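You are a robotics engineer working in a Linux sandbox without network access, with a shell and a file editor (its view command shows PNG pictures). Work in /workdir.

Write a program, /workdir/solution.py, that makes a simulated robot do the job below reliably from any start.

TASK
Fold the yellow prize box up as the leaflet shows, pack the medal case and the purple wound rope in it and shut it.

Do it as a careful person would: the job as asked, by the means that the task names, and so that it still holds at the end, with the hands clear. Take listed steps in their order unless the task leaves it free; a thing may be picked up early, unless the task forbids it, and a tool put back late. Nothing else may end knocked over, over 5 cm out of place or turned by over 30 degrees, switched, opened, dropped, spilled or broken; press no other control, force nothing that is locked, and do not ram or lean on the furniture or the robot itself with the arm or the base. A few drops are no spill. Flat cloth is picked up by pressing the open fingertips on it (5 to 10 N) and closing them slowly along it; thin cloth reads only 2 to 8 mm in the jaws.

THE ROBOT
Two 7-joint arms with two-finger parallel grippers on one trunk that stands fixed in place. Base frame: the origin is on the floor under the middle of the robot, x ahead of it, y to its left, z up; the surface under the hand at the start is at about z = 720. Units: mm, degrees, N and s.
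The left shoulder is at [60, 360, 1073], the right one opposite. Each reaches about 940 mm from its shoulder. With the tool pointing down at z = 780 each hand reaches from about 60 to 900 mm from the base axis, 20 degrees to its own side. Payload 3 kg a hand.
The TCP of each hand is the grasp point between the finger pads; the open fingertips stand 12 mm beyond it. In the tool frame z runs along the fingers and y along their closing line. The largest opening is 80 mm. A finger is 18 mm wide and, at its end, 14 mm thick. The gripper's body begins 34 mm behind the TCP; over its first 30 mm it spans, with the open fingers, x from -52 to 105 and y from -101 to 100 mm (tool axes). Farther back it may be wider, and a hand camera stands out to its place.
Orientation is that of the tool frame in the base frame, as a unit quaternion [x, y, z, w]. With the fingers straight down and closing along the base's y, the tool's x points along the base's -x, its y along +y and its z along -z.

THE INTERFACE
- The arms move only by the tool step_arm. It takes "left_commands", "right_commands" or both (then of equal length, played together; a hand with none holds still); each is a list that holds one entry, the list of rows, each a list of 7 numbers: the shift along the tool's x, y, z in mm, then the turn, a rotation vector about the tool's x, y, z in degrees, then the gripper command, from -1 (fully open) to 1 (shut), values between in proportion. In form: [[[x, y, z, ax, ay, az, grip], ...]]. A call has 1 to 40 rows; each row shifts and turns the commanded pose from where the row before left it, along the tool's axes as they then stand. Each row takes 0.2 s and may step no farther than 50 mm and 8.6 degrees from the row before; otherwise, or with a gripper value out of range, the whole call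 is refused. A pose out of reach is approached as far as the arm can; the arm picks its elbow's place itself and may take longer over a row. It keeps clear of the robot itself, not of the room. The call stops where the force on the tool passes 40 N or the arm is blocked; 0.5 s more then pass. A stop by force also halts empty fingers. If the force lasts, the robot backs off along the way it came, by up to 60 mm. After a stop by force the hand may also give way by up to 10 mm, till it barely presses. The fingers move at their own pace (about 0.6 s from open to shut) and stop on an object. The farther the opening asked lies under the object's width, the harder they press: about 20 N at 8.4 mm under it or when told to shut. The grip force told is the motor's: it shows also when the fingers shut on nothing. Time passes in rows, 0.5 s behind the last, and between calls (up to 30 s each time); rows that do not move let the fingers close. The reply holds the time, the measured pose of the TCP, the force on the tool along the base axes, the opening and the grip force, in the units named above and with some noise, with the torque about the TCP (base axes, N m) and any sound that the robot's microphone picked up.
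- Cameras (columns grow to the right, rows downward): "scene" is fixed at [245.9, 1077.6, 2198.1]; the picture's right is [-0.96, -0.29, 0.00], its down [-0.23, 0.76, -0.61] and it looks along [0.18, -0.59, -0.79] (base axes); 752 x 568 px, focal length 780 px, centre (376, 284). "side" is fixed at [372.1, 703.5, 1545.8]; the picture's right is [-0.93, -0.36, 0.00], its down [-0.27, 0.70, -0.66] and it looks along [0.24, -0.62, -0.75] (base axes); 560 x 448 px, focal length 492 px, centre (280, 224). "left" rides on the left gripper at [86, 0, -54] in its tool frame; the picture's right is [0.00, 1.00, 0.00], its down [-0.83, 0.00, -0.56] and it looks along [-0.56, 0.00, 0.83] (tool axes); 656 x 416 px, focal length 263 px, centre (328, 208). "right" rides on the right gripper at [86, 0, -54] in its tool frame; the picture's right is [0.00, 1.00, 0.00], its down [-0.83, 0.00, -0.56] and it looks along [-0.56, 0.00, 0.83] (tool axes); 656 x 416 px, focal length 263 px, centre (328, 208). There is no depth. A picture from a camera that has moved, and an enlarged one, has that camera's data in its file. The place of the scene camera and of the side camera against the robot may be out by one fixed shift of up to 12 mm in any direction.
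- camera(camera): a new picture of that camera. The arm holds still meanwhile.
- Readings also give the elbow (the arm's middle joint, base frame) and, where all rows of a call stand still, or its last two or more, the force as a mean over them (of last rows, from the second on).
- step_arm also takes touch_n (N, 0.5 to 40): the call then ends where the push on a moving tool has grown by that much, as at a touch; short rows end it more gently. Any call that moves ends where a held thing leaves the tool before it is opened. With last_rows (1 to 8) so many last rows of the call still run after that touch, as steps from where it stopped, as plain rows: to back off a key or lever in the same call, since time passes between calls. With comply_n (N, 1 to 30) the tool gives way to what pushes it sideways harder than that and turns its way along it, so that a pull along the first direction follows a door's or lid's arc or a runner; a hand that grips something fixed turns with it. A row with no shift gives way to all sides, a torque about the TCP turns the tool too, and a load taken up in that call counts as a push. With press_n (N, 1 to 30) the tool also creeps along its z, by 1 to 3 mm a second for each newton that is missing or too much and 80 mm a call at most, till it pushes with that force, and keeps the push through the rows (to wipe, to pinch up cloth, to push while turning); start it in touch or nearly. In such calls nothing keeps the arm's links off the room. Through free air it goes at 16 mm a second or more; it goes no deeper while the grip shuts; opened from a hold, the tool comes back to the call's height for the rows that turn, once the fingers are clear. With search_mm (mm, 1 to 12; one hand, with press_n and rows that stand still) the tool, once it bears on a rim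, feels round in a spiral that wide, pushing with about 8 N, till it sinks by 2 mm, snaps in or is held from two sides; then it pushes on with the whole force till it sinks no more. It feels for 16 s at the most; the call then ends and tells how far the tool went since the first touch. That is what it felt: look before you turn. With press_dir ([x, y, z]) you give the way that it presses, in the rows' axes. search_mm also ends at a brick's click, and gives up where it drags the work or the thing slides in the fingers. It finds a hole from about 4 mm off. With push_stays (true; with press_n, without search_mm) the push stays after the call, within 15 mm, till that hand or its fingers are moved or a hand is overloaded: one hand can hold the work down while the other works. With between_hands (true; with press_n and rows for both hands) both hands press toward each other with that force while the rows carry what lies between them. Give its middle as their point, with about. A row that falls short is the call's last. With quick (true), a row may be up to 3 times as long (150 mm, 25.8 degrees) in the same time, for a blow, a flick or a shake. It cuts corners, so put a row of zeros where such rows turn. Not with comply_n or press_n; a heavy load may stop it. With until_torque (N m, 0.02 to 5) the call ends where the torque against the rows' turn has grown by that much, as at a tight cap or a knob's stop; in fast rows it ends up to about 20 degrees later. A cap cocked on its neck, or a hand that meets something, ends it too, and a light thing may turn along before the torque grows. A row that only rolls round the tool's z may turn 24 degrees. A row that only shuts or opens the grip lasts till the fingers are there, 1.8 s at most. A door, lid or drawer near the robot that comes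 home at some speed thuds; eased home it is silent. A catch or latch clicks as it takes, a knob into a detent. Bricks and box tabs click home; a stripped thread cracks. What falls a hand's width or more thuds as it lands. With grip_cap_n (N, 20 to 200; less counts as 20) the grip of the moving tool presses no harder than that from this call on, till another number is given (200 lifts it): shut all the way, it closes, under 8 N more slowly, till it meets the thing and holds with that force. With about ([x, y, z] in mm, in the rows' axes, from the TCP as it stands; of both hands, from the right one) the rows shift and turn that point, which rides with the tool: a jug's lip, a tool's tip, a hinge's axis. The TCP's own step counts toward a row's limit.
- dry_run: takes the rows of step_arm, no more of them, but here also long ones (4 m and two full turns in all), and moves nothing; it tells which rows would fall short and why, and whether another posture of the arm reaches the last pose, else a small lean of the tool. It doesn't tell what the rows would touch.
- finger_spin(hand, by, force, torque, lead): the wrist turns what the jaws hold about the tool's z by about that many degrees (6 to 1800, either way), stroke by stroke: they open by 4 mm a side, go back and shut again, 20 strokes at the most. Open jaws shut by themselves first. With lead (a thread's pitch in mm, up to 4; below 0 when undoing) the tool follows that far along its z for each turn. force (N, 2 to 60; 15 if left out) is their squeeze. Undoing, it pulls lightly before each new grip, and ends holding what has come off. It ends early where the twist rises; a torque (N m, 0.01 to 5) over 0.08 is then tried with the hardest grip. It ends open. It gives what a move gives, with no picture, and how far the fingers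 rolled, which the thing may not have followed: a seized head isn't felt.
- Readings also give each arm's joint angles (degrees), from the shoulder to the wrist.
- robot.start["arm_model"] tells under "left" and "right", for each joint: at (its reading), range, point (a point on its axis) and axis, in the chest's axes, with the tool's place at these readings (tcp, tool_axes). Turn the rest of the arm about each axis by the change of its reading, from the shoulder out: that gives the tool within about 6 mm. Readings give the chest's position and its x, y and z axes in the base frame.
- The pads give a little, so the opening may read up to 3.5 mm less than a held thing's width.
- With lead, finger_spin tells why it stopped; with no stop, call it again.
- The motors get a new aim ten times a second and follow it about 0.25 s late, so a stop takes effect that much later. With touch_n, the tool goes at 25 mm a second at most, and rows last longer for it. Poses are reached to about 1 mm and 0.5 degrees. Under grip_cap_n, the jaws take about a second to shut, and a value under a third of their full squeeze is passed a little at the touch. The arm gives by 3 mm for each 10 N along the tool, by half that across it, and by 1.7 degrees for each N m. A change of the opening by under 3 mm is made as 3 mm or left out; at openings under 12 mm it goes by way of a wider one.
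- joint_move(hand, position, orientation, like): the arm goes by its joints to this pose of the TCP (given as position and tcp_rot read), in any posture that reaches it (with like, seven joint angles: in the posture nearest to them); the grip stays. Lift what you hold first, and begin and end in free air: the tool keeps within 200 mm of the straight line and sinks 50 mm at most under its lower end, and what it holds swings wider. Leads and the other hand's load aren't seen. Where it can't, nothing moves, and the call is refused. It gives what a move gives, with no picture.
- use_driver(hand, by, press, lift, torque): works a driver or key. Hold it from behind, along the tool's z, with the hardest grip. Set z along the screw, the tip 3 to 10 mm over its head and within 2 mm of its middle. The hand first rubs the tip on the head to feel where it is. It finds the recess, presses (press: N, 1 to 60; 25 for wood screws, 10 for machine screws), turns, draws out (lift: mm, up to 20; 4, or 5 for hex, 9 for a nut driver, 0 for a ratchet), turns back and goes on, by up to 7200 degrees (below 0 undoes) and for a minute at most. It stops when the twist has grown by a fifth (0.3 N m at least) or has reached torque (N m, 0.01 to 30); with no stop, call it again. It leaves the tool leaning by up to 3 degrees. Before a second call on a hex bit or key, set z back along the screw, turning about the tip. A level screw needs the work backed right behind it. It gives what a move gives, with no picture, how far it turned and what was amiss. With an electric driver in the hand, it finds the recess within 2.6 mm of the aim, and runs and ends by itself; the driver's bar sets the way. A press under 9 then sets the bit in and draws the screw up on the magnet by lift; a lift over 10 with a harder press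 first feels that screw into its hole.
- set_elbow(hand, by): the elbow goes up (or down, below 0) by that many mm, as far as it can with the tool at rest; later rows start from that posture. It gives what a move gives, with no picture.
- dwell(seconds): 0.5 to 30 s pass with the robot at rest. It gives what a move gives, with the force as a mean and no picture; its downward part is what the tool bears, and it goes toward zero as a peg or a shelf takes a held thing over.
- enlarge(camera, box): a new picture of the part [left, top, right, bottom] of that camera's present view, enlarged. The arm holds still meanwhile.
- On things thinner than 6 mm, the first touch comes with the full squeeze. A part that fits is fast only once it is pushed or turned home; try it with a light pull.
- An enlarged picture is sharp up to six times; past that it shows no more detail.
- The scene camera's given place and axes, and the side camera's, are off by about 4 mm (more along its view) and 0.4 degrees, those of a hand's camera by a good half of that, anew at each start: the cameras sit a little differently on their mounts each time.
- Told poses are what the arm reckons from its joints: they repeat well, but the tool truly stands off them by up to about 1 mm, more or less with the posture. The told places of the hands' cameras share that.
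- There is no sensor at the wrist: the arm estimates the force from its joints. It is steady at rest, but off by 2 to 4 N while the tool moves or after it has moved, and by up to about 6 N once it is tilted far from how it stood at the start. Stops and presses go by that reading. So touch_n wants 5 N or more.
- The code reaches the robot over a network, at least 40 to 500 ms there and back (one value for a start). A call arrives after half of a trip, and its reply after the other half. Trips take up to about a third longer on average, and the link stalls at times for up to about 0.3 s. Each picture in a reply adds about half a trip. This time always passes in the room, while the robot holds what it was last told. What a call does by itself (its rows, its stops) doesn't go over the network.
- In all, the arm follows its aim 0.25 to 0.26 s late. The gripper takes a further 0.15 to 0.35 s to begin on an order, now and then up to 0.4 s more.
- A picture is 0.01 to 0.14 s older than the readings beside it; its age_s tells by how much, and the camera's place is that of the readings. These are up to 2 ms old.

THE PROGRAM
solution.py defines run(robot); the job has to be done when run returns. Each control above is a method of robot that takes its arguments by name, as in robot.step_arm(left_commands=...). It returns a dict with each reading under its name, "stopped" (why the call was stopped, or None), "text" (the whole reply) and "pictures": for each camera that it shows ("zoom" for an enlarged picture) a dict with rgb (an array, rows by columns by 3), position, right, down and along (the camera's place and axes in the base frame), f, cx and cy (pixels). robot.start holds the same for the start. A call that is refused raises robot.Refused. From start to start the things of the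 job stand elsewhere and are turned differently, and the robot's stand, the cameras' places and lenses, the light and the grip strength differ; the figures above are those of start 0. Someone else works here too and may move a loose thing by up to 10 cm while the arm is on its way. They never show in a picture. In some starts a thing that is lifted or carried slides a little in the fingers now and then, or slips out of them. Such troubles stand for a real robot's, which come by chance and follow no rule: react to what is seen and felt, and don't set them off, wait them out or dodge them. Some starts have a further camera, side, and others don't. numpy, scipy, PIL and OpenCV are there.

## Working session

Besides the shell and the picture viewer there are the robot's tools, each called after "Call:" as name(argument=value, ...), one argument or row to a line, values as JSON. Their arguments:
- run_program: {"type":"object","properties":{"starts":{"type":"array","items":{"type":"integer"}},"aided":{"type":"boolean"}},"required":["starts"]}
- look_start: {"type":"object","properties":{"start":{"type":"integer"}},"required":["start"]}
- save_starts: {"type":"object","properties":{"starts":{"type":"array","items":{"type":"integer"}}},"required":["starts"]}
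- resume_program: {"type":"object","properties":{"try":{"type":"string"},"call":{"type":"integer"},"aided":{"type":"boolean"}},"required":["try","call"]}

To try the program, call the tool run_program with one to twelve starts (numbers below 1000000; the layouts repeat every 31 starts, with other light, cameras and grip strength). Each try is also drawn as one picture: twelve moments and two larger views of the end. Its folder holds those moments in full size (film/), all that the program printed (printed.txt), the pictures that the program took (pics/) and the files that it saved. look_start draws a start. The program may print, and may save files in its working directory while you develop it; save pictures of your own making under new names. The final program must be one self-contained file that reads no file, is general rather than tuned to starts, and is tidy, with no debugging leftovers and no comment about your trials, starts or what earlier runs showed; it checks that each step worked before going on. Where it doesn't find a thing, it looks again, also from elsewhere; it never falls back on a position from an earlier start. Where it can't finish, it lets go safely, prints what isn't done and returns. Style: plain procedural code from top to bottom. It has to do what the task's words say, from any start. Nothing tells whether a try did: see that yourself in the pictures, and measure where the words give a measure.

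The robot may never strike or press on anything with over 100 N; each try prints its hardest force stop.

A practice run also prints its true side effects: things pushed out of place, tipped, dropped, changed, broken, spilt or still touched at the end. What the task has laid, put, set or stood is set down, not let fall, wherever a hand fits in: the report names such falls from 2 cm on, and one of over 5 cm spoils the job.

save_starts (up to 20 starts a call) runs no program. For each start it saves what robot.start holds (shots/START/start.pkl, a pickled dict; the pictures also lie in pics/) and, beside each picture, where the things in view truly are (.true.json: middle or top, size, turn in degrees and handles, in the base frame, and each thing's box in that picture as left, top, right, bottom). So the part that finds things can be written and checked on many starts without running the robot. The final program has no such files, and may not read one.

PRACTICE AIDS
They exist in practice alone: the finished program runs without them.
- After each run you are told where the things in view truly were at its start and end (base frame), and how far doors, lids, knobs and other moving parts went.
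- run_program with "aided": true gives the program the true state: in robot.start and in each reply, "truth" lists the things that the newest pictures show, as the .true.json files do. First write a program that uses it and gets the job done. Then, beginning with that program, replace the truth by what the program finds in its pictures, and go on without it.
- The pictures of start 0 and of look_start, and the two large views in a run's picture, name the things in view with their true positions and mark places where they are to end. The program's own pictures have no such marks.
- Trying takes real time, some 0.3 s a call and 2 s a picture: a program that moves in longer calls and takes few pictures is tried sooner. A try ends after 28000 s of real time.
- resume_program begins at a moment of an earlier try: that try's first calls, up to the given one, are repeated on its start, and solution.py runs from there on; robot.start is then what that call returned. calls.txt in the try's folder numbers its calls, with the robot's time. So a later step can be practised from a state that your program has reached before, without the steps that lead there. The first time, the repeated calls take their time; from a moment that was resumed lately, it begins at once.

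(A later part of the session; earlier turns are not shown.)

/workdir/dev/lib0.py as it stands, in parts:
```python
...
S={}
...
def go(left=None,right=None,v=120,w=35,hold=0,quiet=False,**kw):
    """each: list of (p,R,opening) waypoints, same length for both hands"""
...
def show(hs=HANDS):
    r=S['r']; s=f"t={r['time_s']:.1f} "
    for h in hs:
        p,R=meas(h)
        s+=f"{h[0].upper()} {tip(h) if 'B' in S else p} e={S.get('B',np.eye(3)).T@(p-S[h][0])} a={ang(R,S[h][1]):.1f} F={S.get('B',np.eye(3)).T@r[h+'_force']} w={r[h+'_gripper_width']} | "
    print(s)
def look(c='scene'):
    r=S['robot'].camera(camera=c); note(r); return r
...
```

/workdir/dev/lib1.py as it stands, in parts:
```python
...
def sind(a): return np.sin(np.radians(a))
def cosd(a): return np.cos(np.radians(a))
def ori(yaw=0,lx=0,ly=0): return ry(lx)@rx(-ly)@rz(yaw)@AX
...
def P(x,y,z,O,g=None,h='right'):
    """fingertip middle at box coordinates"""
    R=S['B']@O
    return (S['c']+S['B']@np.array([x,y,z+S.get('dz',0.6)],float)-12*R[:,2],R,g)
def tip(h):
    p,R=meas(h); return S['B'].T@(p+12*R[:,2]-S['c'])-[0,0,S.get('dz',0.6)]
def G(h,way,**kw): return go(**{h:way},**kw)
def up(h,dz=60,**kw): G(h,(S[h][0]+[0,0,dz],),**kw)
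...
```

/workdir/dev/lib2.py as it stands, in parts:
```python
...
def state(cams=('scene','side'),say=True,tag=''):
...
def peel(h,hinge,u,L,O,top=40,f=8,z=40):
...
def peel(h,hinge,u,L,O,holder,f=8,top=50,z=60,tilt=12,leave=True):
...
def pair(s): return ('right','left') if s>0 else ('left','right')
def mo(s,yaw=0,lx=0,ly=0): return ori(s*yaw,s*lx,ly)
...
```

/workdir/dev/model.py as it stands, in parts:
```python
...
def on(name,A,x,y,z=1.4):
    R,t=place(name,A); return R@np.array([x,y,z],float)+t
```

```bash
cd /workdir; ls -lt pics | head -30; cat top.py | head -40; cat geo.py | head -60
```

```text
total 21560
-rw-r--r-- 1 agent agent 1014962 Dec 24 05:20 mo.png
-rw-r--r-- 1 agent agent 1749160 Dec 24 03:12 hand.png
-rw-r--r-- 1 agent agent 2781692 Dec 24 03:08 t1.png
-rw-r--r-- 1 agent agent 2909526 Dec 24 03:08 t0.png
-rw-r--r-- 1 agent agent 1638622 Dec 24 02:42 rect.png
-rw-r--r-- 1 agent agent 3285623 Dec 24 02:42 leaf.png
-rw-r--r-- 1 agent agent 1965602 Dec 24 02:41 m2.png
-rw-r--r-- 1 agent agent 3365347 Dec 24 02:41 m1.png
-rw-r--r-- 1 agent agent 3345586 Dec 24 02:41 m0.png
import pickle,numpy as np,cv2,json,glob
from PIL import Image
def top(pic,z=720,s=0.36):
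    # up = +x, left = +y
    Y,X=np.meshgrid(np.arange(650,-650,-1/s),np.arange(1100,200,-1/s))
    P=np.stack([X,Y,0*X+z],-1)-pic['position']
    d=P@pic['along']
    u=pic['cx']+pic['f']*(P@pic['right'])/d;v=pic['cy']+pic['f']*(P@pic['down'])/d
    return cv2.remap(pic['rgb'],u.astype('f4')-.5,v.astype('f4')-.5,cv2.INTER_AREA),u,v
for part,rng in enumerate([range(0,16),range(16,31)]):
    ims=[]
    for s in rng:
        d=pickle.load(open(f'shots/{s}/start.pkl','rb'))
        L,u,v=top(d['pictures']['left']);R,u2,v2=top(d['pictures']['right'])
        m=(d['left_position'][1]+d['right_position'][1])/2
        k=int((650-m)*.36)
        im=np.hstack([L[:,:k],R[:,k:]])
        Sc,_,_=top(d['pictures']['scene'])
        bad=im.sum(2)==0; im[bad]=Sc[bad]
        for x in (400,600,800): cv2.line(im,(0,int((1100-x)*.36)),(468,int((1100-x)*.36)),(0,255,0),1)
        cv2.line(im,(234,0),(234,324),(0,255,0),1)
        cv2.putText(im,str(s),(5,25),0,0.9,(255,0,0),2)
        ims.append(im)
    while len(ims)%4: ims.append(np.zeros_like(ims[0]))
    Image.fromarray(np.vstack([np.hstack(ims[i:i+4]) for i in range(0,len(ims),4)])).save(f'pics/t{part}.png')
import json,glob,numpy as np,collections
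acc=collections.defaultdict(list)
for s in range(31):
    th={}
    for f in glob.glob(f'shots/{s}/pics/*.true.json'):
        for t in json.load(open(f))['things']:
            th[t['name']]=t
    b=th['yellow prize box'];c=np.array(b['centre']);a=np.radians(b['yaw'])
    R=np.array([[np.cos(a),-np.sin(a),0],[np.sin(a),np.cos(a),0],[0,0,1]])
    for n,t in th.items():
        if 'moves' in t:
            acc[n].append(np.r_[R.T@(np.array(t['centre'])-c),R.T@(np.array(t['pivot'])-c),R.T@np.array(t['axis']),R.T@(np.array(t.get('handles',[c])[0])-c),t['shut_open']])
np.set_printoptions(precision=1,suppress=True,linewidth=200)
for n in sorted(acc): print(n[17:].ljust(18),len(acc[n]),np.mean(acc[n],0))
```

View /workdir/pics/rect.png

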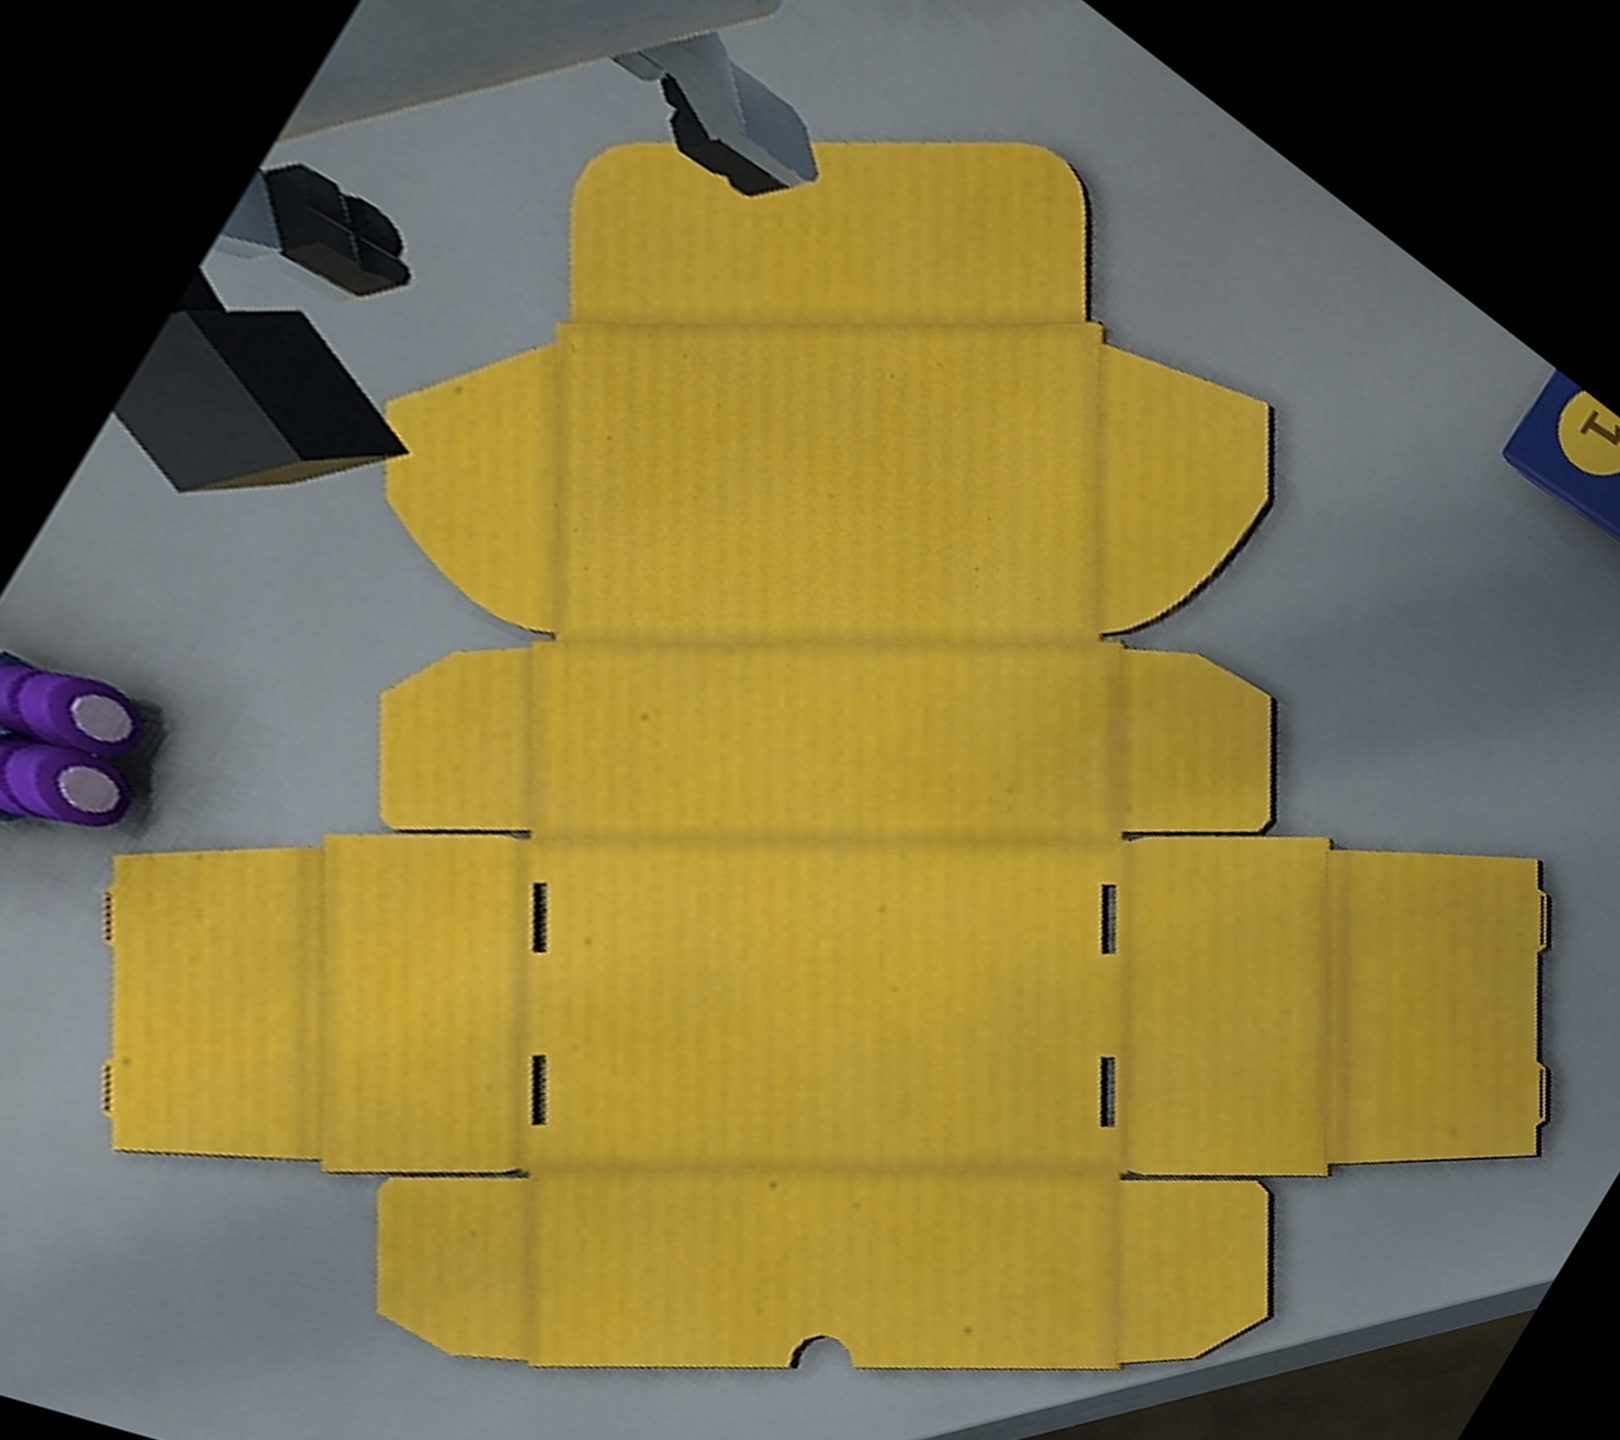

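```bash
cd /workdir; cat >> dev/lib2.py <<'E'
def wallpinch(o,s,X=30,z=44,cap=30):
    tilt=4; OL=mo(s,-90,-15,-tilt)
    Yw=on('front',S['A'],0,-55.5-50)[1]; Y1=-55.5-(z-3.4)*sind(tilt)
    G(o,[P(-(X+10)*s,Yw,110,OL,40),P(-X*s,Yw,z,OL,40)],quiet=True)
    G(o,P(-X*s,Y1,z,OL,0),v=20,hold=6,quiet=True,grip_cap_n=cap)
    print('pinch',S['r'][o+'_gripper_width'])
    if S['r'][o+'_gripper_width']<2: raise Short
    return Y1
def letgo(o,g=50,dz=60):
    G(o,(None,None,g),hold=3,quiet=True); up(o,dz,quiet=True)
def frontear(s,final=158):
    h,o=pair(s); n='fear'+'RL'[s<0]; S['moving']=[n,'front']; z=42; O=mo(s,90,10)
    Y1=-58.3
    def at(a,zz=z):
        k=1.4+9*abs(sind(a))+13*abs(cosd(a))
        return P(s*(100+32*cosd(a)+k*sind(a)),Y1+32*sind(a)-k*cosd(a),zz,O,0)
    go(**{o:P(-60*s,-58,110,mo(s,-90,-15),40),h:at(-50,110)},quiet=True)
    wallpinch(o,s)
    G(h,[at(-50)]+[at(a) for a in [*range(-40,final,10),final]],v=50,hold=20,quiet=True); show(); state(tag='final')
    G(h,[at(a) for a in range(150,69,-10)]+[at(70,100)],v=60,quiet=True)
    letgo(o); S['moving']=[]
    state(tag='done')
E
cat > dev/e20.py <<'E'
def job(robot):
    state(); S['A'].update(front=86,fearR=90); S['rightg']=0
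    frontear(-1)
    go(left=P(-60,-58,110,mo(1,-90,-15),40),right=P(200,0,130,ori(0),0),quiet=True)
    state()
    S['moving']=['front','outerR','topR','innerR']; S['dbg']=1
    peel('right',(103.2,0),(1,0),137.3,ori(0),lambda:wallpinch('left',1),f=5,top=30,tilt=15)
    state(tag='peeled')
E
./m dev/e20.py
```

```text
(no output)
```

Call:
resume_program(
  try="runs/053_start18",
  call=171,
  aided=true,
)

```text
start 18: the program ran to its end; ended at 358 s after 29 calls; force stops 0; side effects: prize box front is still touched; picture: runs/054_start18/film.png
truly, at the start (base frame, mm): yellow prize box middle [506.0, 49.0, 721.0], turned -82.0 degrees; medal case middle [592.0, -296.0, 728.0], turned 169.0 degrees; yellow prize box inside top [510.0, 50.0, 723.0], turned -82.0 degrees; purple wound rope middle [644.0, 465.0, 736.0], turned -83.0 degrees; yellow prize box right inner wall middle [534.0, -159.0, 721.0], turned to 0.0 degrees (shut 90.0, open 0.0); yellow prize box right wall top middle [529.0, -123.0, 721.0], turned to 0.0 degrees (shut 90.0, open 0.0); yellow prize box right outer wall middle [524.0, -86.0, 721.0], turned to -0.0 degrees (shut 90.0, open 0.0); yellow prize box right front ear middle [436.0, -86.0, 721.0], turned to -0.0 degrees (shut 90.0, open 0.0); yellow prize box right back ear middle [609.0, -63.0, 721.0], turned to 0.0 degrees (shut 90.0, open 0.0); yellow prize box left inner wall middle [479.0, 258.0, 721.0], turned to 0.0 degrees (shut 90.0, open 0.0); yellow prize box left wall top middle [484.0, 222.0, 721.0], turned to 0.0 degrees (shut 90.0, open 0.0); yellow prize box right lid wing middle [696.0, -43.0, 721.0], turned to 0.0 degrees (shut 90.0, open 0.0); yellow prize box left back ear middle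 [577.0, 184.0, 721.0], turned to 0.0 degrees (shut 90.0, open 0.0); yellow prize box left outer wall middle [488.0, 185.0, 721.0], turned to -0.0 degrees (shut 90.0, open 0.0); yellow prize box front wall middle [418.0, 38.0, 721.0], turned to 0.0 degrees (shut 90.0, open 0.0); yellow prize box left lid wing middle [666.0, 188.0, 721.0], turned to 0.0 degrees (shut 90.0, open 0.0)
truly, at the end (base frame, mm): yellow prize box middle [440.0, 21.0, 722.0], turned -88.0 degrees; medal case middle [592.0, -296.0, 728.0], turned 169.0 degrees; yellow prize box inside top [444.0, 21.0, 723.0], turned -88.0 degrees; purple wound rope middle [644.0, 465.0, 736.0], turned -83.0 degrees; yellow prize box front wall middle [382.0, 19.0, 755.0], turned to 86.3 degrees (shut 90.0, open 0.0); yellow prize box left front ear middle [404.0, 119.0, 755.0], turned to 92.3 degrees (shut 90.0, open 0.0); yellow prize box right inner wall middle [446.0, -189.0, 722.0], turned to -0.2 degrees (shut 90.0, open 0.0); yellow prize box left outer wall middle [436.0, 158.0, 722.0], turned to 0.3 degrees (shut 90.0, open 0.0); yellow prize box right wall top middle [445.0, -153.0, 722.0], turned to -0.2 degrees (shut 90.0, open 0.0); yellow prize box right front ear middle [410.0, -80.0, 755.0], turned to 90.1 degrees (shut 90.0, open 0.0); yellow prize box back wall middle [529.0, 23.0, 722.0], turned to -0.0 degrees (shut 90.0, open 0.0); yellow prize box left wall top middle [435.0, 195.0, 722.0], turned to -0.2 degrees (shut 90.0, open 0.0); yellow prize box right outer wall middle [444.0, -116.0, 722.0], turned to 0.2 degrees (shut 90.0, open 0.0); yellow prize box left back ear middle [525.0, 122.0, 746.0], turned to 93.3 degrees (shut 90.0, open 0.0); yellow prize box left inner wall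 middle [434.0, 231.0, 722.0], turned to -0.3 degrees (shut 90.0, open 0.0); yellow prize box right back ear middle [530.0, -75.0, 746.0], turned to 93.2 degrees (shut 90.0, open 0.0)
truly, parts that move: yellow prize box right inner wall turns from 90 (shut) to 0 (open) degrees: 0 at the start, -0.3 to 0 on the way, -0.2 at the end; yellow prize box right wall top turns from 90 (shut) to 0 (open) degrees: 0 at the start, -0.2 to 0 on the way, -0.2 at the end; yellow prize box right outer wall turns from 90 (shut) to 0 (open) degrees: -0 at the start, -0 to 0.3 on the way, 0.2 at the end; yellow prize box right front ear turns from 90 (shut) to 0 (open) degrees: -0 at the start, -15.7 to 154.8 on the way, 90.1 at the end; yellow prize box right back ear turns from 90 (shut) to 0 (open) degrees: 0 at the start, 0 to 93.4 on the way, 93.2 at the end; yellow prize box left inner wall turns from 90 (shut) to 0 (open) degrees: 0 at the start, -0.3 to 0 on the way, -0.3 at the end; yellow prize box left wall top turns from 90 (shut) to 0 (open) degrees: 0 at the start, -0.2 to 0 on the way, -0.2 at the end; yellow prize box right lid wing turns from 90 (shut) to 0 (open) degrees: 0 at the start, 0 to 0.2 on the way, 0.2 at the end
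 [] t=307 box [439.3  20.3] -88.5 tilt 0 bearL=93 bearR=93 fearL=-16 fearR=90 front=86
pinch 2.9
t=326.4 L [-76.7 -29.3  42.2] e=[-0.   1.3  0.2] a=0.3 F=[-1.7  2.1 -0.2] w=0.0 | R [ 30.1 -58.4  43.8] e=[ 0.1 -0.  -0.2] a=0.3 F=[ 1.3 -1.7 -1.1] w=2.9 | 
 [final] t=326 box [439.6  19.8] -89.3 tilt 0 bearL=93 bearR=93 fearL=158 fearR=90 front=86
 [done] t=334 box [439.6  19.8] -89.3 tilt 0 bearL=93 bearR=93 fearL=92 fearR=90 front=86
 [] t=338 box [439.6  19.8] -89.3 tilt 0 bearL=93 bearR=93 fearL=92 fearR=90 front=86
pinch 2.9
 touch 0.0 edge 0.0 z -0.1 off 4.4
 [lifted] t=355 box [439.9  20.9] -88.4 tilt 0 bearL=93 bearR=93 fearL=92 fearR=90 front=86
 [peeled] t=357 box [439.9  20.9] -88.4 tilt 0 bearL=93 bearR=93 fearL=92 fearR=90 front=86
```

```bash
cd /workdir; tail -18 runs/054_start18/calls.txt | cut -c1-110; cat > dev/e21.py <<'E'
def zed():
    look('scene'); look('side'); T=S['truth']
    return [T.get(k,{}).get('now') for k in ('right outer wall','right wall top','right inner wall')]
def job(robot):
    state(); S['A'].update(front=86); S['rightg']=0; S['check']=0
    h='right';O=ori(0);L=137.3
    at=lambda r,zz:P(103.2+r+13,0,zz,O,0)
    G(h,[at(L+5,20),at(L+5,3)+(30,)],quiet=True)
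    G(h,at(L+5,-4)+(6,),touch_n=5,quiet=True)
    z0=tip(h)[2]; G(h,[at(L+5,z0+.3)],v=15); wallpinch('left',1)
    pd=list(map(float,S[h][1].T@S['B']@[-1,0,0]))
    for f,dz in ((5,.3),(8,.3),(11,.3),(8,-.3),(8,1)):
        G(h,[at(L+5,z0+dz),at(L+1,z0+dz)],v=15,quiet=True)
        G(h,(None,),hold=6,press_n=f,press_dir=pd,quiet=True)
        r0=tip(h)[0]-103.2-13; print('f',f,'edge',round(r0-L,1),tip(h),S['B'].T@S['r']['right_force'],S['B'].T@S['r']['left_force'])
        G(h,at(r0-.5,z0+12),v=35,press_n=f,press_dir=pd,quiet=True); print('  ',tip(h),S['B'].T@S['r']['right_force'],zed())
        G(h,(None,),hold=8,quiet=True); print('  ',tip(h),zed())
        G(h,[at(L+6,12),at(L+6,3)],v=30,quiet=True); print('  ',zed())
E
./m dev/e21.py
```

```text
183 334.0 s step_arm
184 334.2 s camera
185 334.4 s camera
186 338.0 s step_arm
187 338.1 s camera
188 338.4 s camera
189 340.9 s step_arm
190 342.5 s step_arm
191 343.4 s step_arm
192 344.8 s step_arm
193 348.3 s step_arm
194 349.1 s step_arm
195 351.2 s step_arm
196 355.1 s step_arm
197 355.2 s camera
198 357.2 s step_arm
199 357.4 s camera
200 357.7 s camera
```

Call:
resume_program(
  try="runs/054_start18",
  call=188,
  aided=true,
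)

```text
start 18: the program ran to its end; ended at 399 s after 62 calls; force stops 0; side effects: prize box front is still touched; picture: runs/055_start18/film.png
truly, at the start (base frame, mm): yellow prize box middle [506.0, 49.0, 721.0], turned -82.0 degrees; medal case middle [592.0, -296.0, 728.0], turned 169.0 degrees; yellow prize box inside top [510.0, 50.0, 723.0], turned -82.0 degrees; purple wound rope middle [644.0, 465.0, 736.0], turned -83.0 degrees; yellow prize box right inner wall middle [534.0, -159.0, 721.0], turned to 0.0 degrees (shut 90.0, open 0.0); yellow prize box right wall top middle [529.0, -123.0, 721.0], turned to 0.0 degrees (shut 90.0, open 0.0); yellow prize box right outer wall middle [524.0, -86.0, 721.0], turned to -0.0 degrees (shut 90.0, open 0.0); yellow prize box right front ear middle [436.0, -86.0, 721.0], turned to -0.0 degrees (shut 90.0, open 0.0); yellow prize box right back ear middle [609.0, -63.0, 721.0], turned to 0.0 degrees (shut 90.0, open 0.0); yellow prize box left inner wall middle [479.0, 258.0, 721.0], turned to 0.0 degrees (shut 90.0, open 0.0); yellow prize box left wall top middle [484.0, 222.0, 721.0], turned to 0.0 degrees (shut 90.0, open 0.0); yellow prize box right lid wing middle [696.0, -43.0, 721.0], turned to 0.0 degrees (shut 90.0, open 0.0); yellow prize box left back ear middle [577.0, 184.0, 721.0], turned to 0.0 degrees (shut 90.0, open 0.0); yellow prize box left outer wall middle [488.0, 185.0, 721.0], turned to -0.0 degrees (shut 90.0, open 0.0); yellow prize box front wall middle [418.0, 38.0, 721.0], turned to 0.0 degrees (shut 90.0, open 0.0); yellow prize box left lid wing middle [666.0, 188.0, 721.0], turned to 0.0 degrees (shut 90.0, open 0.0)
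truly, at the end (base frame, mm): yellow prize box middle [440.0, 20.0, 722.0], turned -89.0 degrees; medal case middle [592.0, -296.0, 728.0], turned 169.0 degrees; yellow prize box inside top [444.0, 20.0, 723.0], turned -89.0 degrees; purple wound rope middle [644.0, 465.0, 736.0], turned -83.0 degrees; yellow prize box front wall middle [382.0, 19.0, 755.0], turned to 86.2 degrees (shut 90.0, open 0.0); yellow prize box right inner wall middle [445.0, -190.0, 723.0], turned to 1.0 degrees (shut 90.0, open 0.0); yellow prize box left front ear middle [404.0, 118.0, 755.0], turned to 92.2 degrees (shut 90.0, open 0.0); yellow prize box right wall top middle [444.0, -154.0, 722.0], turned to 0.8 degrees (shut 90.0, open 0.0); yellow prize box right outer wall middle [443.0, -117.0, 722.0], turned to 0.2 degrees (shut 90.0, open 0.0); yellow prize box left outer wall middle [436.0, 157.0, 722.0], turned to 0.2 degrees (shut 90.0, open 0.0); yellow prize box right front ear middle [409.0, -80.0, 755.0], turned to 90.1 degrees (shut 90.0, open 0.0); yellow prize box back wall middle [529.0, 22.0, 722.0], turned to 0.0 degrees (shut 90.0, open 0.0); yellow prize box left wall top middle [436.0, 194.0, 722.0], turned to -0.2 degrees (shut 90.0, open 0.0); yellow prize box left back ear middle [525.0, 121.0, 746.0], turned to 93.3 degrees (shut 90.0, open 0.0); yellow prize box right back ear middle [530.0, -76.0, 746.0], turned to 93.2 degrees (shut 90.0, open 0.0); yellow prize box left inner wall middle [435.0, 230.0, 722.0], turned to -0.3 degrees (shut 90.0, open 0.0)
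truly, parts that move: yellow prize box right inner wall turns from 90 (shut) to 0 (open) degrees: 0 at the start, -0.3 to 5.3 on the way, 1 at the end; yellow prize box right wall top turns from 90 (shut) to 0 (open) degrees: 0 at the start, -0.2 to 5.5 on the way, 0.8 at the end; yellow prize box right outer wall turns from 90 (shut) to 0 (open) degrees: -0 at the start, -0 to 3.1 on the way, 0.2 at the end; yellow prize box right front ear turns from 90 (shut) to 0 (open) degrees: -0 at the start, -0 to 90.2 on the way, 90.1 at the end; yellow prize box right back ear turns from 90 (shut) to 0 (open) degrees: 0 at the start, 0 to 93.3 on the way, 93.2 at the end; yellow prize box left inner wall turns from 90 (shut) to 0 (open) degrees: 0 at the start, -0.3 to 0 on the way, -0.3 at the end; yellow prize box left wall top turns from 90 (shut) to 0 (open) degrees: 0 at the start, -0.2 to 0 on the way, -0.2 at the end; yellow prize box right lid wing turns from 90 (shut) to 0 (open) degrees: 0 at the start, 0 to 0 on the way, 0 at the end
 [] t=338 box [439.6  19.8] -89.3 tilt 0 bearL=93 bearR=93 fearL=92 fearR=90 front=86
t=344.1 R [257.8   0.3   0. ] e=[-0.7  0.2 -0.2] a=0.3 F=[ 0.6 -1.5  0. ] w=0.5 | 
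pinch 2.9
f 5 edge 0.6 [254.1   0.8   0. ] [3.5 0.7 0.1] [-5.   0.1 -0.1]
   [253.    0.2  11.9] [ 3.9  2.2 -0.2] [3.0, 2.5, 2.2]
   [253.5  -0.2  12.4] [3.0, 2.5, 2.2]
   [0.1, 1.0, 1.1]
f 8 edge -1.1 [252.4  -0.    0.4] [ 7.2 -0.3 -1. ] [-8.1 -1.1  1.8]
   [251.2  -0.3  12.3] [4.2 1.8 1.2] [2.4, 3.8, 3.6]
   [251.2  -0.3  12.3] [2.4, 3.8, 3.6]
   [0.1, 0.8, 1.0]
f 11 edge -2.5 [251.    0.5   0.1] [9.3 1.2 0.4] [-10.9  -1.7   3.2]
   [249.5  -0.2  11.5] [4.6 1.3 0.6] [0.9, 5.5, 5.3]
   [249.8   0.   11.9] [0.9, 5.5, 5.3]
   [0.2, 0.8, 0.9]
f 8 edge -1.2 [252.3  -0.2  -0.1] [7.4 1.9 0.6] [-8.7 -1.4  1.3]
   [251.3  -0.4  12. ] [ 6.4  0.5 -0.5] [2.8, 3.4, 3.2]
   [251.4  -0.4  12. ] [2.8, 3.4, 3.2]
   [0.1, 0.9, 1.0]
f 8 edge -1.0 [252.5   0.2   0.1] [ 7.3  0.4 -0.1] [-8.1 -1.1  0.7]
   [251.1   0.1  12.8] [ 5.5 -0.4  0.3] [2.5, 4.2, 3.9]
   [251.1   0.1  12.7] [2.5, 4.2, 3.9]
   [0.2, 0.8, 1.0]
```

```bash
cd /workdir; cat >> dev/lib2.py <<'E'
def dd(a): return np.array([cosd(a),sind(a)])
def fingerpose(s,t,lam,g,Y=-5): return P(s*t[0],Y,t[1],ori(0,s*lam),g)
def edgepose(s,a,lam,g,over,dr=0,Y=-5):
    """the side flap's edge lies on the back of the near finger"""
    E=np.array([103.2,1.4])+(137.3+dr)*dd(a)
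    return fingerpose(s,E-over*dd(90-lam)+(g/2+13.5)*dd(-lam),lam,g,Y)
def tippose(s,a,phi,r,lam,g,Y=-5):
    C=np.array([103.2,1.4])+67.1*dd(a)+6.8*dd(a+phi/2)+r*dd(a+phi)+8.9*dd(a+phi-90)
    return fingerpose(s,C-6*dd(90-lam)+(g/2+6.5)*dd(-lam),lam,g,Y)
def sidepeel(s,top=70):
    h,o=pair(s); n='RL'[s<0]; S['moving']=['front','outer'+n,'top'+n,'inner'+n]
    O=ori(0);L=137.3
    at=lambda r,zz:P(s*(103.2+r+13),0,zz,O,0)
    go(**{o:P(-60*s,-58,110,mo(s,-90,-15),40),h:at(L+5,60)},quiet=True)
    G(h,[at(L+5,20),at(L+5,3)+(30,)],quiet=True)
    G(h,at(L+5,-4)+(6,),touch_n=5,quiet=True)
    z0=tip(h)[2]+.3; G(h,[at(L+5,z0)],v=15,quiet=True); wallpinch(o,s)
    pd=list(map(float,S[h][1].T@S['B']@[-s,0,0]))
    G(h,at(L+1,z0),v=15,quiet=True)
    G(h,(None,),hold=6,press_n=6,press_dir=pd,quiet=True)
    r0=s*tip(h)[0]-103.2-13
    G(h,at(r0-.5,z0+12),v=35,press_n=5,press_dir=pd,quiet=True)
    dr=s*tip(h)[0]-103.2-13.5-L*cosd(5)
    print('edge',r0-L,dr)
    way=lambda a:edgepose(s,a,np.interp(a,[5,16],[0,25]),0,1.4,dr-np.interp(a,[5,15,40],[.7,2,4]),Y=0)
    for b in ((7,9,11,13,16),(20,25,30),(35,40,45,50),(55,60,65,70)):
        G(h,[way(a) for a in b],v=50,quiet=True); state(tag=b[-1])
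    p=S[h][0]+S['B']@[s*60,0,-15]
    G(h,[way(60),way(50),(p,)],v=50,quiet=True); letgo(o)
    state(tag='peeled'); S['moving']=[]
def roll(s,g=50):
    h,o=pair(s); n='RL'[s<0]; S['moving']=['outer'+n,'top'+n,'inner'+n]
    a0=25
    G(h,[edgepose(s,a0+20,25,g,18,35),edgepose(s,a0,25,g,18,15)],quiet=True)
    G(h,[edgepose(s,a,25,g,18) for a in range(a0,66,5)]+[tippose(s,a,0,55,25,g) for a in range(70,91,5)],v=60,quiet=True); state(tag='up')
    for b in ((10,20,30,40,50),(60,70,80,90)):
        G(h,[tippose(s,90,f,np.interp(f,[0,90],[55,42]),np.interp(f,[30,90],[25,0]),g) for f in b],v=50,quiet=True); show(); state(tag=b[-1])
    X=s*tip(h)[0]
    for z in (50,26):
        G(h,fingerpose(s,(X+(76-z)*.12,z),0,g),v=40,quiet=True); show(); state(tag=z)
    for g in (40,30,20,14):
        G(h,fingerpose(s,(107-g/2,26),0,None),v=30,quiet=True)
        G(h,(None,None,g),hold=2,quiet=True); show(); state(tag=g)
    r=G(h,fingerpose(s,(99.8,26),0,0),hold=5,grip_cap_n=200); print(r['text'][-400:]); state(tag='shut')
E
cat > dev/e22.py <<'E'
def job(robot):
    state(); S['A'].update(front=86); S['rightg']=0
    sidepeel(1)
    wallpinch('left',1,X=45)
    roll(1)
    letgo('right',30,70); state()
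E
./m dev/e22.py
```

```text
(no output)
```

Call:
resume_program(
  try="runs/054_start18",
  call=188,
  aided=true,
)

```text
start 18: the program ran to its end; ended at 409 s after 69 calls; force stops 0; side effects: prize box front is still touched; picture: runs/056_start18/film.png
truly, at the start (base frame, mm): yellow prize box middle [506.0, 49.0, 721.0], turned -82.0 degrees; medal case middle [592.0, -296.0, 728.0], turned 169.0 degrees; yellow prize box inside top [510.0, 50.0, 723.0], turned -82.0 degrees; purple wound rope middle [644.0, 465.0, 736.0], turned -83.0 degrees; yellow prize box right inner wall middle [534.0, -159.0, 721.0], turned to 0.0 degrees (shut 90.0, open 0.0); yellow prize box right wall top middle [529.0, -123.0, 721.0], turned to 0.0 degrees (shut 90.0, open 0.0); yellow prize box right outer wall middle [524.0, -86.0, 721.0], turned to -0.0 degrees (shut 90.0, open 0.0); yellow prize box right front ear middle [436.0, -86.0, 721.0], turned to -0.0 degrees (shut 90.0, open 0.0); yellow prize box right back ear middle [609.0, -63.0, 721.0], turned to 0.0 degrees (shut 90.0, open 0.0); yellow prize box left inner wall middle [479.0, 258.0, 721.0], turned to 0.0 degrees (shut 90.0, open 0.0); yellow prize box left wall top middle [484.0, 222.0, 721.0], turned to 0.0 degrees (shut 90.0, open 0.0); yellow prize box right lid wing middle [696.0, -43.0, 721.0], turned to 0.0 degrees (shut 90.0, open 0.0); yellow prize box left back ear middle [577.0, 184.0, 721.0], turned to 0.0 degrees (shut 90.0, open 0.0); yellow prize box left outer wall middle [488.0, 185.0, 721.0], turned to -0.0 degrees (shut 90.0, open 0.0); yellow prize box front wall middle [418.0, 38.0, 721.0], turned to 0.0 degrees (shut 90.0, open 0.0); yellow prize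 box left lid wing middle [666.0, 188.0, 721.0], turned to 0.0 degrees (shut 90.0, open 0.0)
truly, at the end (base frame, mm): yellow prize box middle [441.0, 21.0, 722.0], turned -88.0 degrees; medal case middle [592.0, -296.0, 728.0], turned 169.0 degrees; yellow prize box inside top [445.0, 21.0, 723.0], turned -88.0 degrees; purple wound rope middle [644.0, 465.0, 736.0], turned -83.0 degrees; yellow prize box front wall middle [383.0, 19.0, 755.0], turned to 86.1 degrees (shut 90.0, open 0.0); yellow prize box left front ear middle [404.0, 119.0, 755.0], turned to 92.2 degrees (shut 90.0, open 0.0); yellow prize box right front ear middle [411.0, -80.0, 755.0], turned to 90.0 degrees (shut 90.0, open 0.0); yellow prize box right outer wall middle [446.0, -116.0, 722.0], turned to 0.0 degrees (shut 90.0, open 0.0); yellow prize box left outer wall middle [435.0, 158.0, 722.0], turned to 0.3 degrees (shut 90.0, open 0.0); yellow prize box right back ear middle [532.0, -74.0, 746.0], turned to 93.2 degrees (shut 90.0, open 0.0); yellow prize box right wall top middle [447.0, -153.0, 722.0], turned to 4.2 degrees (shut 90.0, open 0.0); yellow prize box left wall top middle [434.0, 195.0, 722.0], turned to -0.1 degrees (shut 90.0, open 0.0); yellow prize box right inner wall middle [448.0, -189.0, 724.0], turned to -1.5 degrees (shut 90.0, open 0.0); yellow prize box left back ear middle [524.0, 123.0, 746.0], turned to 93.2 degrees (shut 90.0, open 0.0); yellow prize box back wall middle [530.0, 24.0, 722.0], turned to 0.0 degrees (shut 90.0, open 0.0); yellow prize box left inner wall middle [433.0, 231.0, 722.0], turned to -0.2 degrees (shut 90.0, open 0.0)
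truly, parts that move: yellow prize box right inner wall turns from 90 (shut) to 0 (open) degrees: 0 at the start, -1.6 to 14.6 on the way, -1.5 at the end; yellow prize box right wall top turns from 90 (shut) to 0 (open) degrees: 0 at the start, -0.2 to 20.8 on the way, 4.2 at the end; yellow prize box right outer wall turns from 90 (shut) to 0 (open) degrees: -0 at the start, -0 to 12.7 on the way, 0 at the end; yellow prize box right front ear turns from 90 (shut) to 0 (open) degrees: -0 at the start, -0 to 90.1 on the way, 90 at the end; yellow prize box right back ear turns from 90 (shut) to 0 (open) degrees: 0 at the start, 0 to 93.3 on the way, 93.2 at the end; yellow prize box left inner wall turns from 90 (shut) to 0 (open) degrees: 0 at the start, -0.3 to 0 on the way, -0.2 at the end; yellow prize box left wall top turns from 90 (shut) to 0 (open) degrees: 0 at the start, -0.2 to 0 on the way, -0.1 at the end; yellow prize box right lid wing turns from 90 (shut) to 0 (open) degrees: 0 at the start, 0 to 0 on the way, 0 at the end
.2 L [-44.9 -58.3  44. ] e=[0.  0.3 0. ] a=0.3 F=[ 0.   0.2 -0.4] w=2.9 | R [87.5 -5.4 76.9] e=[-0.4 -0.4  0.7] a=0.2 F=[-0.1 -0.2  0.9] w=50.2 | 
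 [90] t=385 box [440.7  21.1] -88.0 tilt 0 bearL=93 bearR=93 fearL=92 fearR=90 front=86 innerR=-2 topR=4
t=387.3 L [-44.7 -58.3  44. ] e=[-0.1  0.3  0. ] a=0.3 F=[0.6 0.3 0.5] w=2.9 | R [89.8 -5.9 50.6] e=[-1.1 -0.9  0.6] a=0.3 F=[-0.4  0.2  0. ] w=50.2 | 
 [50] t=387 box [440.7  21. ] -88.0 tilt 0 bearL=93 bearR=93 fearL=92 fearR=90 front=86 innerR=-2 topR=4
t=389.3 L [-44.8 -58.3  44.2] e=[-0.1  0.3  0.2] a=0.3 F=[ 0.5 -0.2  0.2] w=2.9 | R [92.8 -6.8 26.3] e=[-1.  -1.8  0.3] a=0.3 F=[ 0.8 -0.2  1.6] w=50.2 | 
 [26] t=389 box [440.7  21. ] -88.0 tilt 0 bearL=93 bearR=93 fearL=92 fearR=90 front=86 innerR=-2 topR=4
t=392.6 L [-44.8 -58.3  44. ] e=[-0.1  0.3  0. ] a=0.3 F=[-0.  -0.6 -0.3] w=2.9 | R [86.2 -6.  26.8] e=[-0.8 -1.   0.8] a=0.2 F=[ 0.4 -0.3  0. ] w=40.0 | 
 [40] t=393 box [440.7  21. ] -88.0 tilt 0 bearL=93 bearR=93 fearL=92 fearR=90 front=86 innerR=-2 topR=4
t=395.6 L [-44.8 -58.2  44. ] e=[-0.1  0.4  0. ] a=0.3 F=[-0.4 -0.4 -0.5] w=2.9 | R [90.7 -6.5 26.6] e=[-1.3 -1.5  0.6] a=0.2 F=[ 0.2 -0.7  0.3] w=30.4 | 
 [30] t=396 box [440.7  20.9] -88.0 tilt 0 bearL=93 bearR=93 fearL=92 fearR=90 front=86 innerR=-2 topR=4
t=398.9 L [-44.8 -58.2  44.1] e=[-0.1  0.4  0.1] a=0.3 F=[-0.4 -0.3 -1.5] w=2.9 | R [95.8 -6.  26.7] e=[-1.1 -1.   0.7] a=0.2 F=[-0.3 -1.6  0.2] w=20.5 | 
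 [20] t=399 box [440.7  21. ] -88.0 tilt 0 bearL=93 bearR=93 fearL=92 fearR=90 front=86 innerR=-2 topR=4
t=402.1 L [-44.9 -58.3  44. ] e=[-0.2  0.3  0. ] a=0.3 F=[-1.5 -0.6  0.6] w=2.9 | R [99.  -6.1 26.8] e=[-1.  -1.1  0.8] a=0.2 F=[ 0.6 -0.2  0.1] w=14.6 | 
 [14] t=402 box [440.7  21. ] -88.0 tilt 0 bearL=93 bearR=93 fearL=92 fearR=90 front=86 innerR=-2 topR=4
t=405.1 R [99.1 -6.2 26.7] e=[-0.7 -1.2  0.7] a=0.2 F=[ 1.1 -0.4  0. ] w=2.6 | 
, 0.02]
right_wrist_torque: [0.08, 0.24, 0.11]
right_gripper_width: 2.6
right_grasp_force: 45.4
right_joint angles: [12.0, 28.5, 19.2, 138.7, -32.4, 16.6, 58.2]
right_elbow: [269.0, -288.0, 1313.7]
right joints allow a turn about the tool's z of: [130.0, -290.0]
chest position: [-0.1, -0.1, 1073.0]
chest axes: [[1.0, 0.0, 0.0], [0.0, 1.0, 0.0], [0.0, 0.0, 1.0]]
stops so far: 1, the hardest at 40 N
 [shut] t=405 box [440.7  21.1] -88.0 tilt 0 bearL=93 bearR=93 fearL=92 fearR=90 front=86 innerR=-2 topR=4
 [] t=409 box [440.6  21.1] -87.9 tilt 0 bearL=93 bearR=93 fearL=92 fearR=90 front=86 innerR=-2 topR=4
```

```bash
cd /workdir; head -14 runs/056_start18/printed.txt | cut -c1-200; sed -n 188,215p runs/056_start18/calls.txt | tr '\n' ';'
```

```text
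 [] t=338 box [439.6  19.8] -89.3 tilt 0 bearL=93 bearR=93 fearL=92 fearR=90 front=86
pinch 2.9
edge 0.34050408152273803 -0.03865307722347211
 [16] t=356 box [439.2  20.8] -88.7 tilt 0 bearL=93 bearR=93 fearL=92 fearR=90 front=87 innerR=12 outerR=5 topR=12
 [30] t=358 box [439.9  20.9] -88.4 tilt 0 bearL=93 bearR=93 fearL=92 fearR=90 front=86 innerR=14 outerR=13 topR=21
 [50] t=361 box [439.9  20. ] -88.7 tilt 0 bearL=93 bearR=93 fearL=92 fearR=90 front=86 innerR=-2 topR=4
 [70] t=364 box [440.  20.] -88.7 tilt 0 bearL=93 bearR=93 fearL=92 fearR=90 front=86 innerR=-2 topR=4
 [peeled] t=370 box [440.  20.] -88.7 tilt 0 bearL=93 bearR=93 fearL=92 fearR=90 front=86 innerR=-2 topR=4
pinch 2.9
 [up] t=381 box [440.7  20.9] -88.0 tilt 0 bearL=93 bearR=93 fearL=92 fearR=90 front=86 innerR=-2 topR=4
t=383.3 L [-44.4 -58.2  44.1] e=[0.3 0.4 0.1] a=0.3 F=[-2.2  0.4 -0.9] w=2.9 | R [96.9 -6.2 98.1] e=[-1.  -1.1  0.7] a=0.3 F=[-0.1  0.   0.2] w=50.2 | 
 [50] t=383 box [440.7  20.8] -88.0 tilt 0 bearL=93 bearR=93 fearL=92 fearR=90 front=86 innerR=-2 topR=4
t=385.2 L [-44.9 -58.3  44. ] e=[0.  0.3 0. ] a=0.3 F=[ 0.   0.2 -0.4] w=2.9 | R [87.5 -5.4 76.9] e=[-0.4 -0.4  0.7] a=0.2 F=[-0.1 -0.2  0.9] w=50.2 | 
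 [90] t=385 box [440.7  21.1] -88.0 tilt 0 bearL=93 bearR=93 fearL=92 fearR=90 front=86 innerR=-2 topR=4
188 338.4 s camera;189 338.6 s camera;190 338.9 s camera;191 340.5 s step_arm;192 342.2 s step_arm;193 343.9 s step_arm;194 344.8 s step_arm;195 346.3 s step_arm;196 349.7 s step_arm;197 350.8 s step_arm;198 352.9 s step_arm;199 354.0 s step_arm;200 355.6 s step_arm;201 355.8 s camera;202 356.1 s camera;203 358.1 s step_arm;204 358.2 s camera;205 358.5 s camera;206 360.8 s step_arm;207 361.0 s camera;208 361.2 s camera;209 363.6 s step_arm;210 363.8 s camera;211 364.0 s camera;212 366.6 s step_arm;213 368.7 s step_arm;214 370.0 s step_arm;215 370.1 s camera;
```

```bash
cd /workdir; cat >> dev/lib2.py <<'E'
def sidelift(s,top=62,lift=48):
    h,o=pair(s); n='RL'[s<0]; S['moving']=['front','outer'+n,'top'+n,'inner'+n]
    way=lambda a,dr=0:edgepose(s,a,30,0,9,dr,Y=-5)
    go(**{o:P(-60*s,-58,110,mo(s,-90,-15),40),h:edgepose(s,25,30,0,9,50)},quiet=True)
    wallpinch(o,s)
    p=S[o][0]
    go(**{o:(p+[0,0,lift],),h:way(9,25)},v=50,quiet=True); state(tag='raised'); print({k:v['centre'] for k,v in S['truth'].items() if 'inner' in k})
    G(h,way(11,2.5),v=30,quiet=True)
    go(**{o:[(p+[0,0,30],),(p,)],h:[way(11,2.5),way(11,0)]},v=30,quiet=True); state(tag='lowered')
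    for b in ((15,20,25),(30,35,40,45),(50,55,60,top)):
        G(h,[way(a,np.interp(a,[11,30],[0,.5])) for a in b],v=50,quiet=True); state(tag=b[-1])
    G(h,[way(a) for a in (55,45,35,25)]+[way(20,15)],v=60,quiet=True); letgo(o)
    state(tag='peeled'); S['moving']=[]
    if S['A']['outer'+n]<15: raise Short
E
cat > dev/e22.py <<'E'
def job(robot):
    state(); S['A'].update(front=86); S['rightg']=0
    sidelift(1)
    wallpinch('left',1,X=45)
    roll(1)
    letgo('right',30,70); state()
E
sed -i "s/print(r\['text'\]\[-400:\]); state(tag='shut')/print([l for l in r['text'].split(chr(10)) if 'heard' in l or 'sound' in l or 'click' in l]); state(tag='shut')/" dev/lib2.py
./m dev/e22.py
```

```text
(no output)
```

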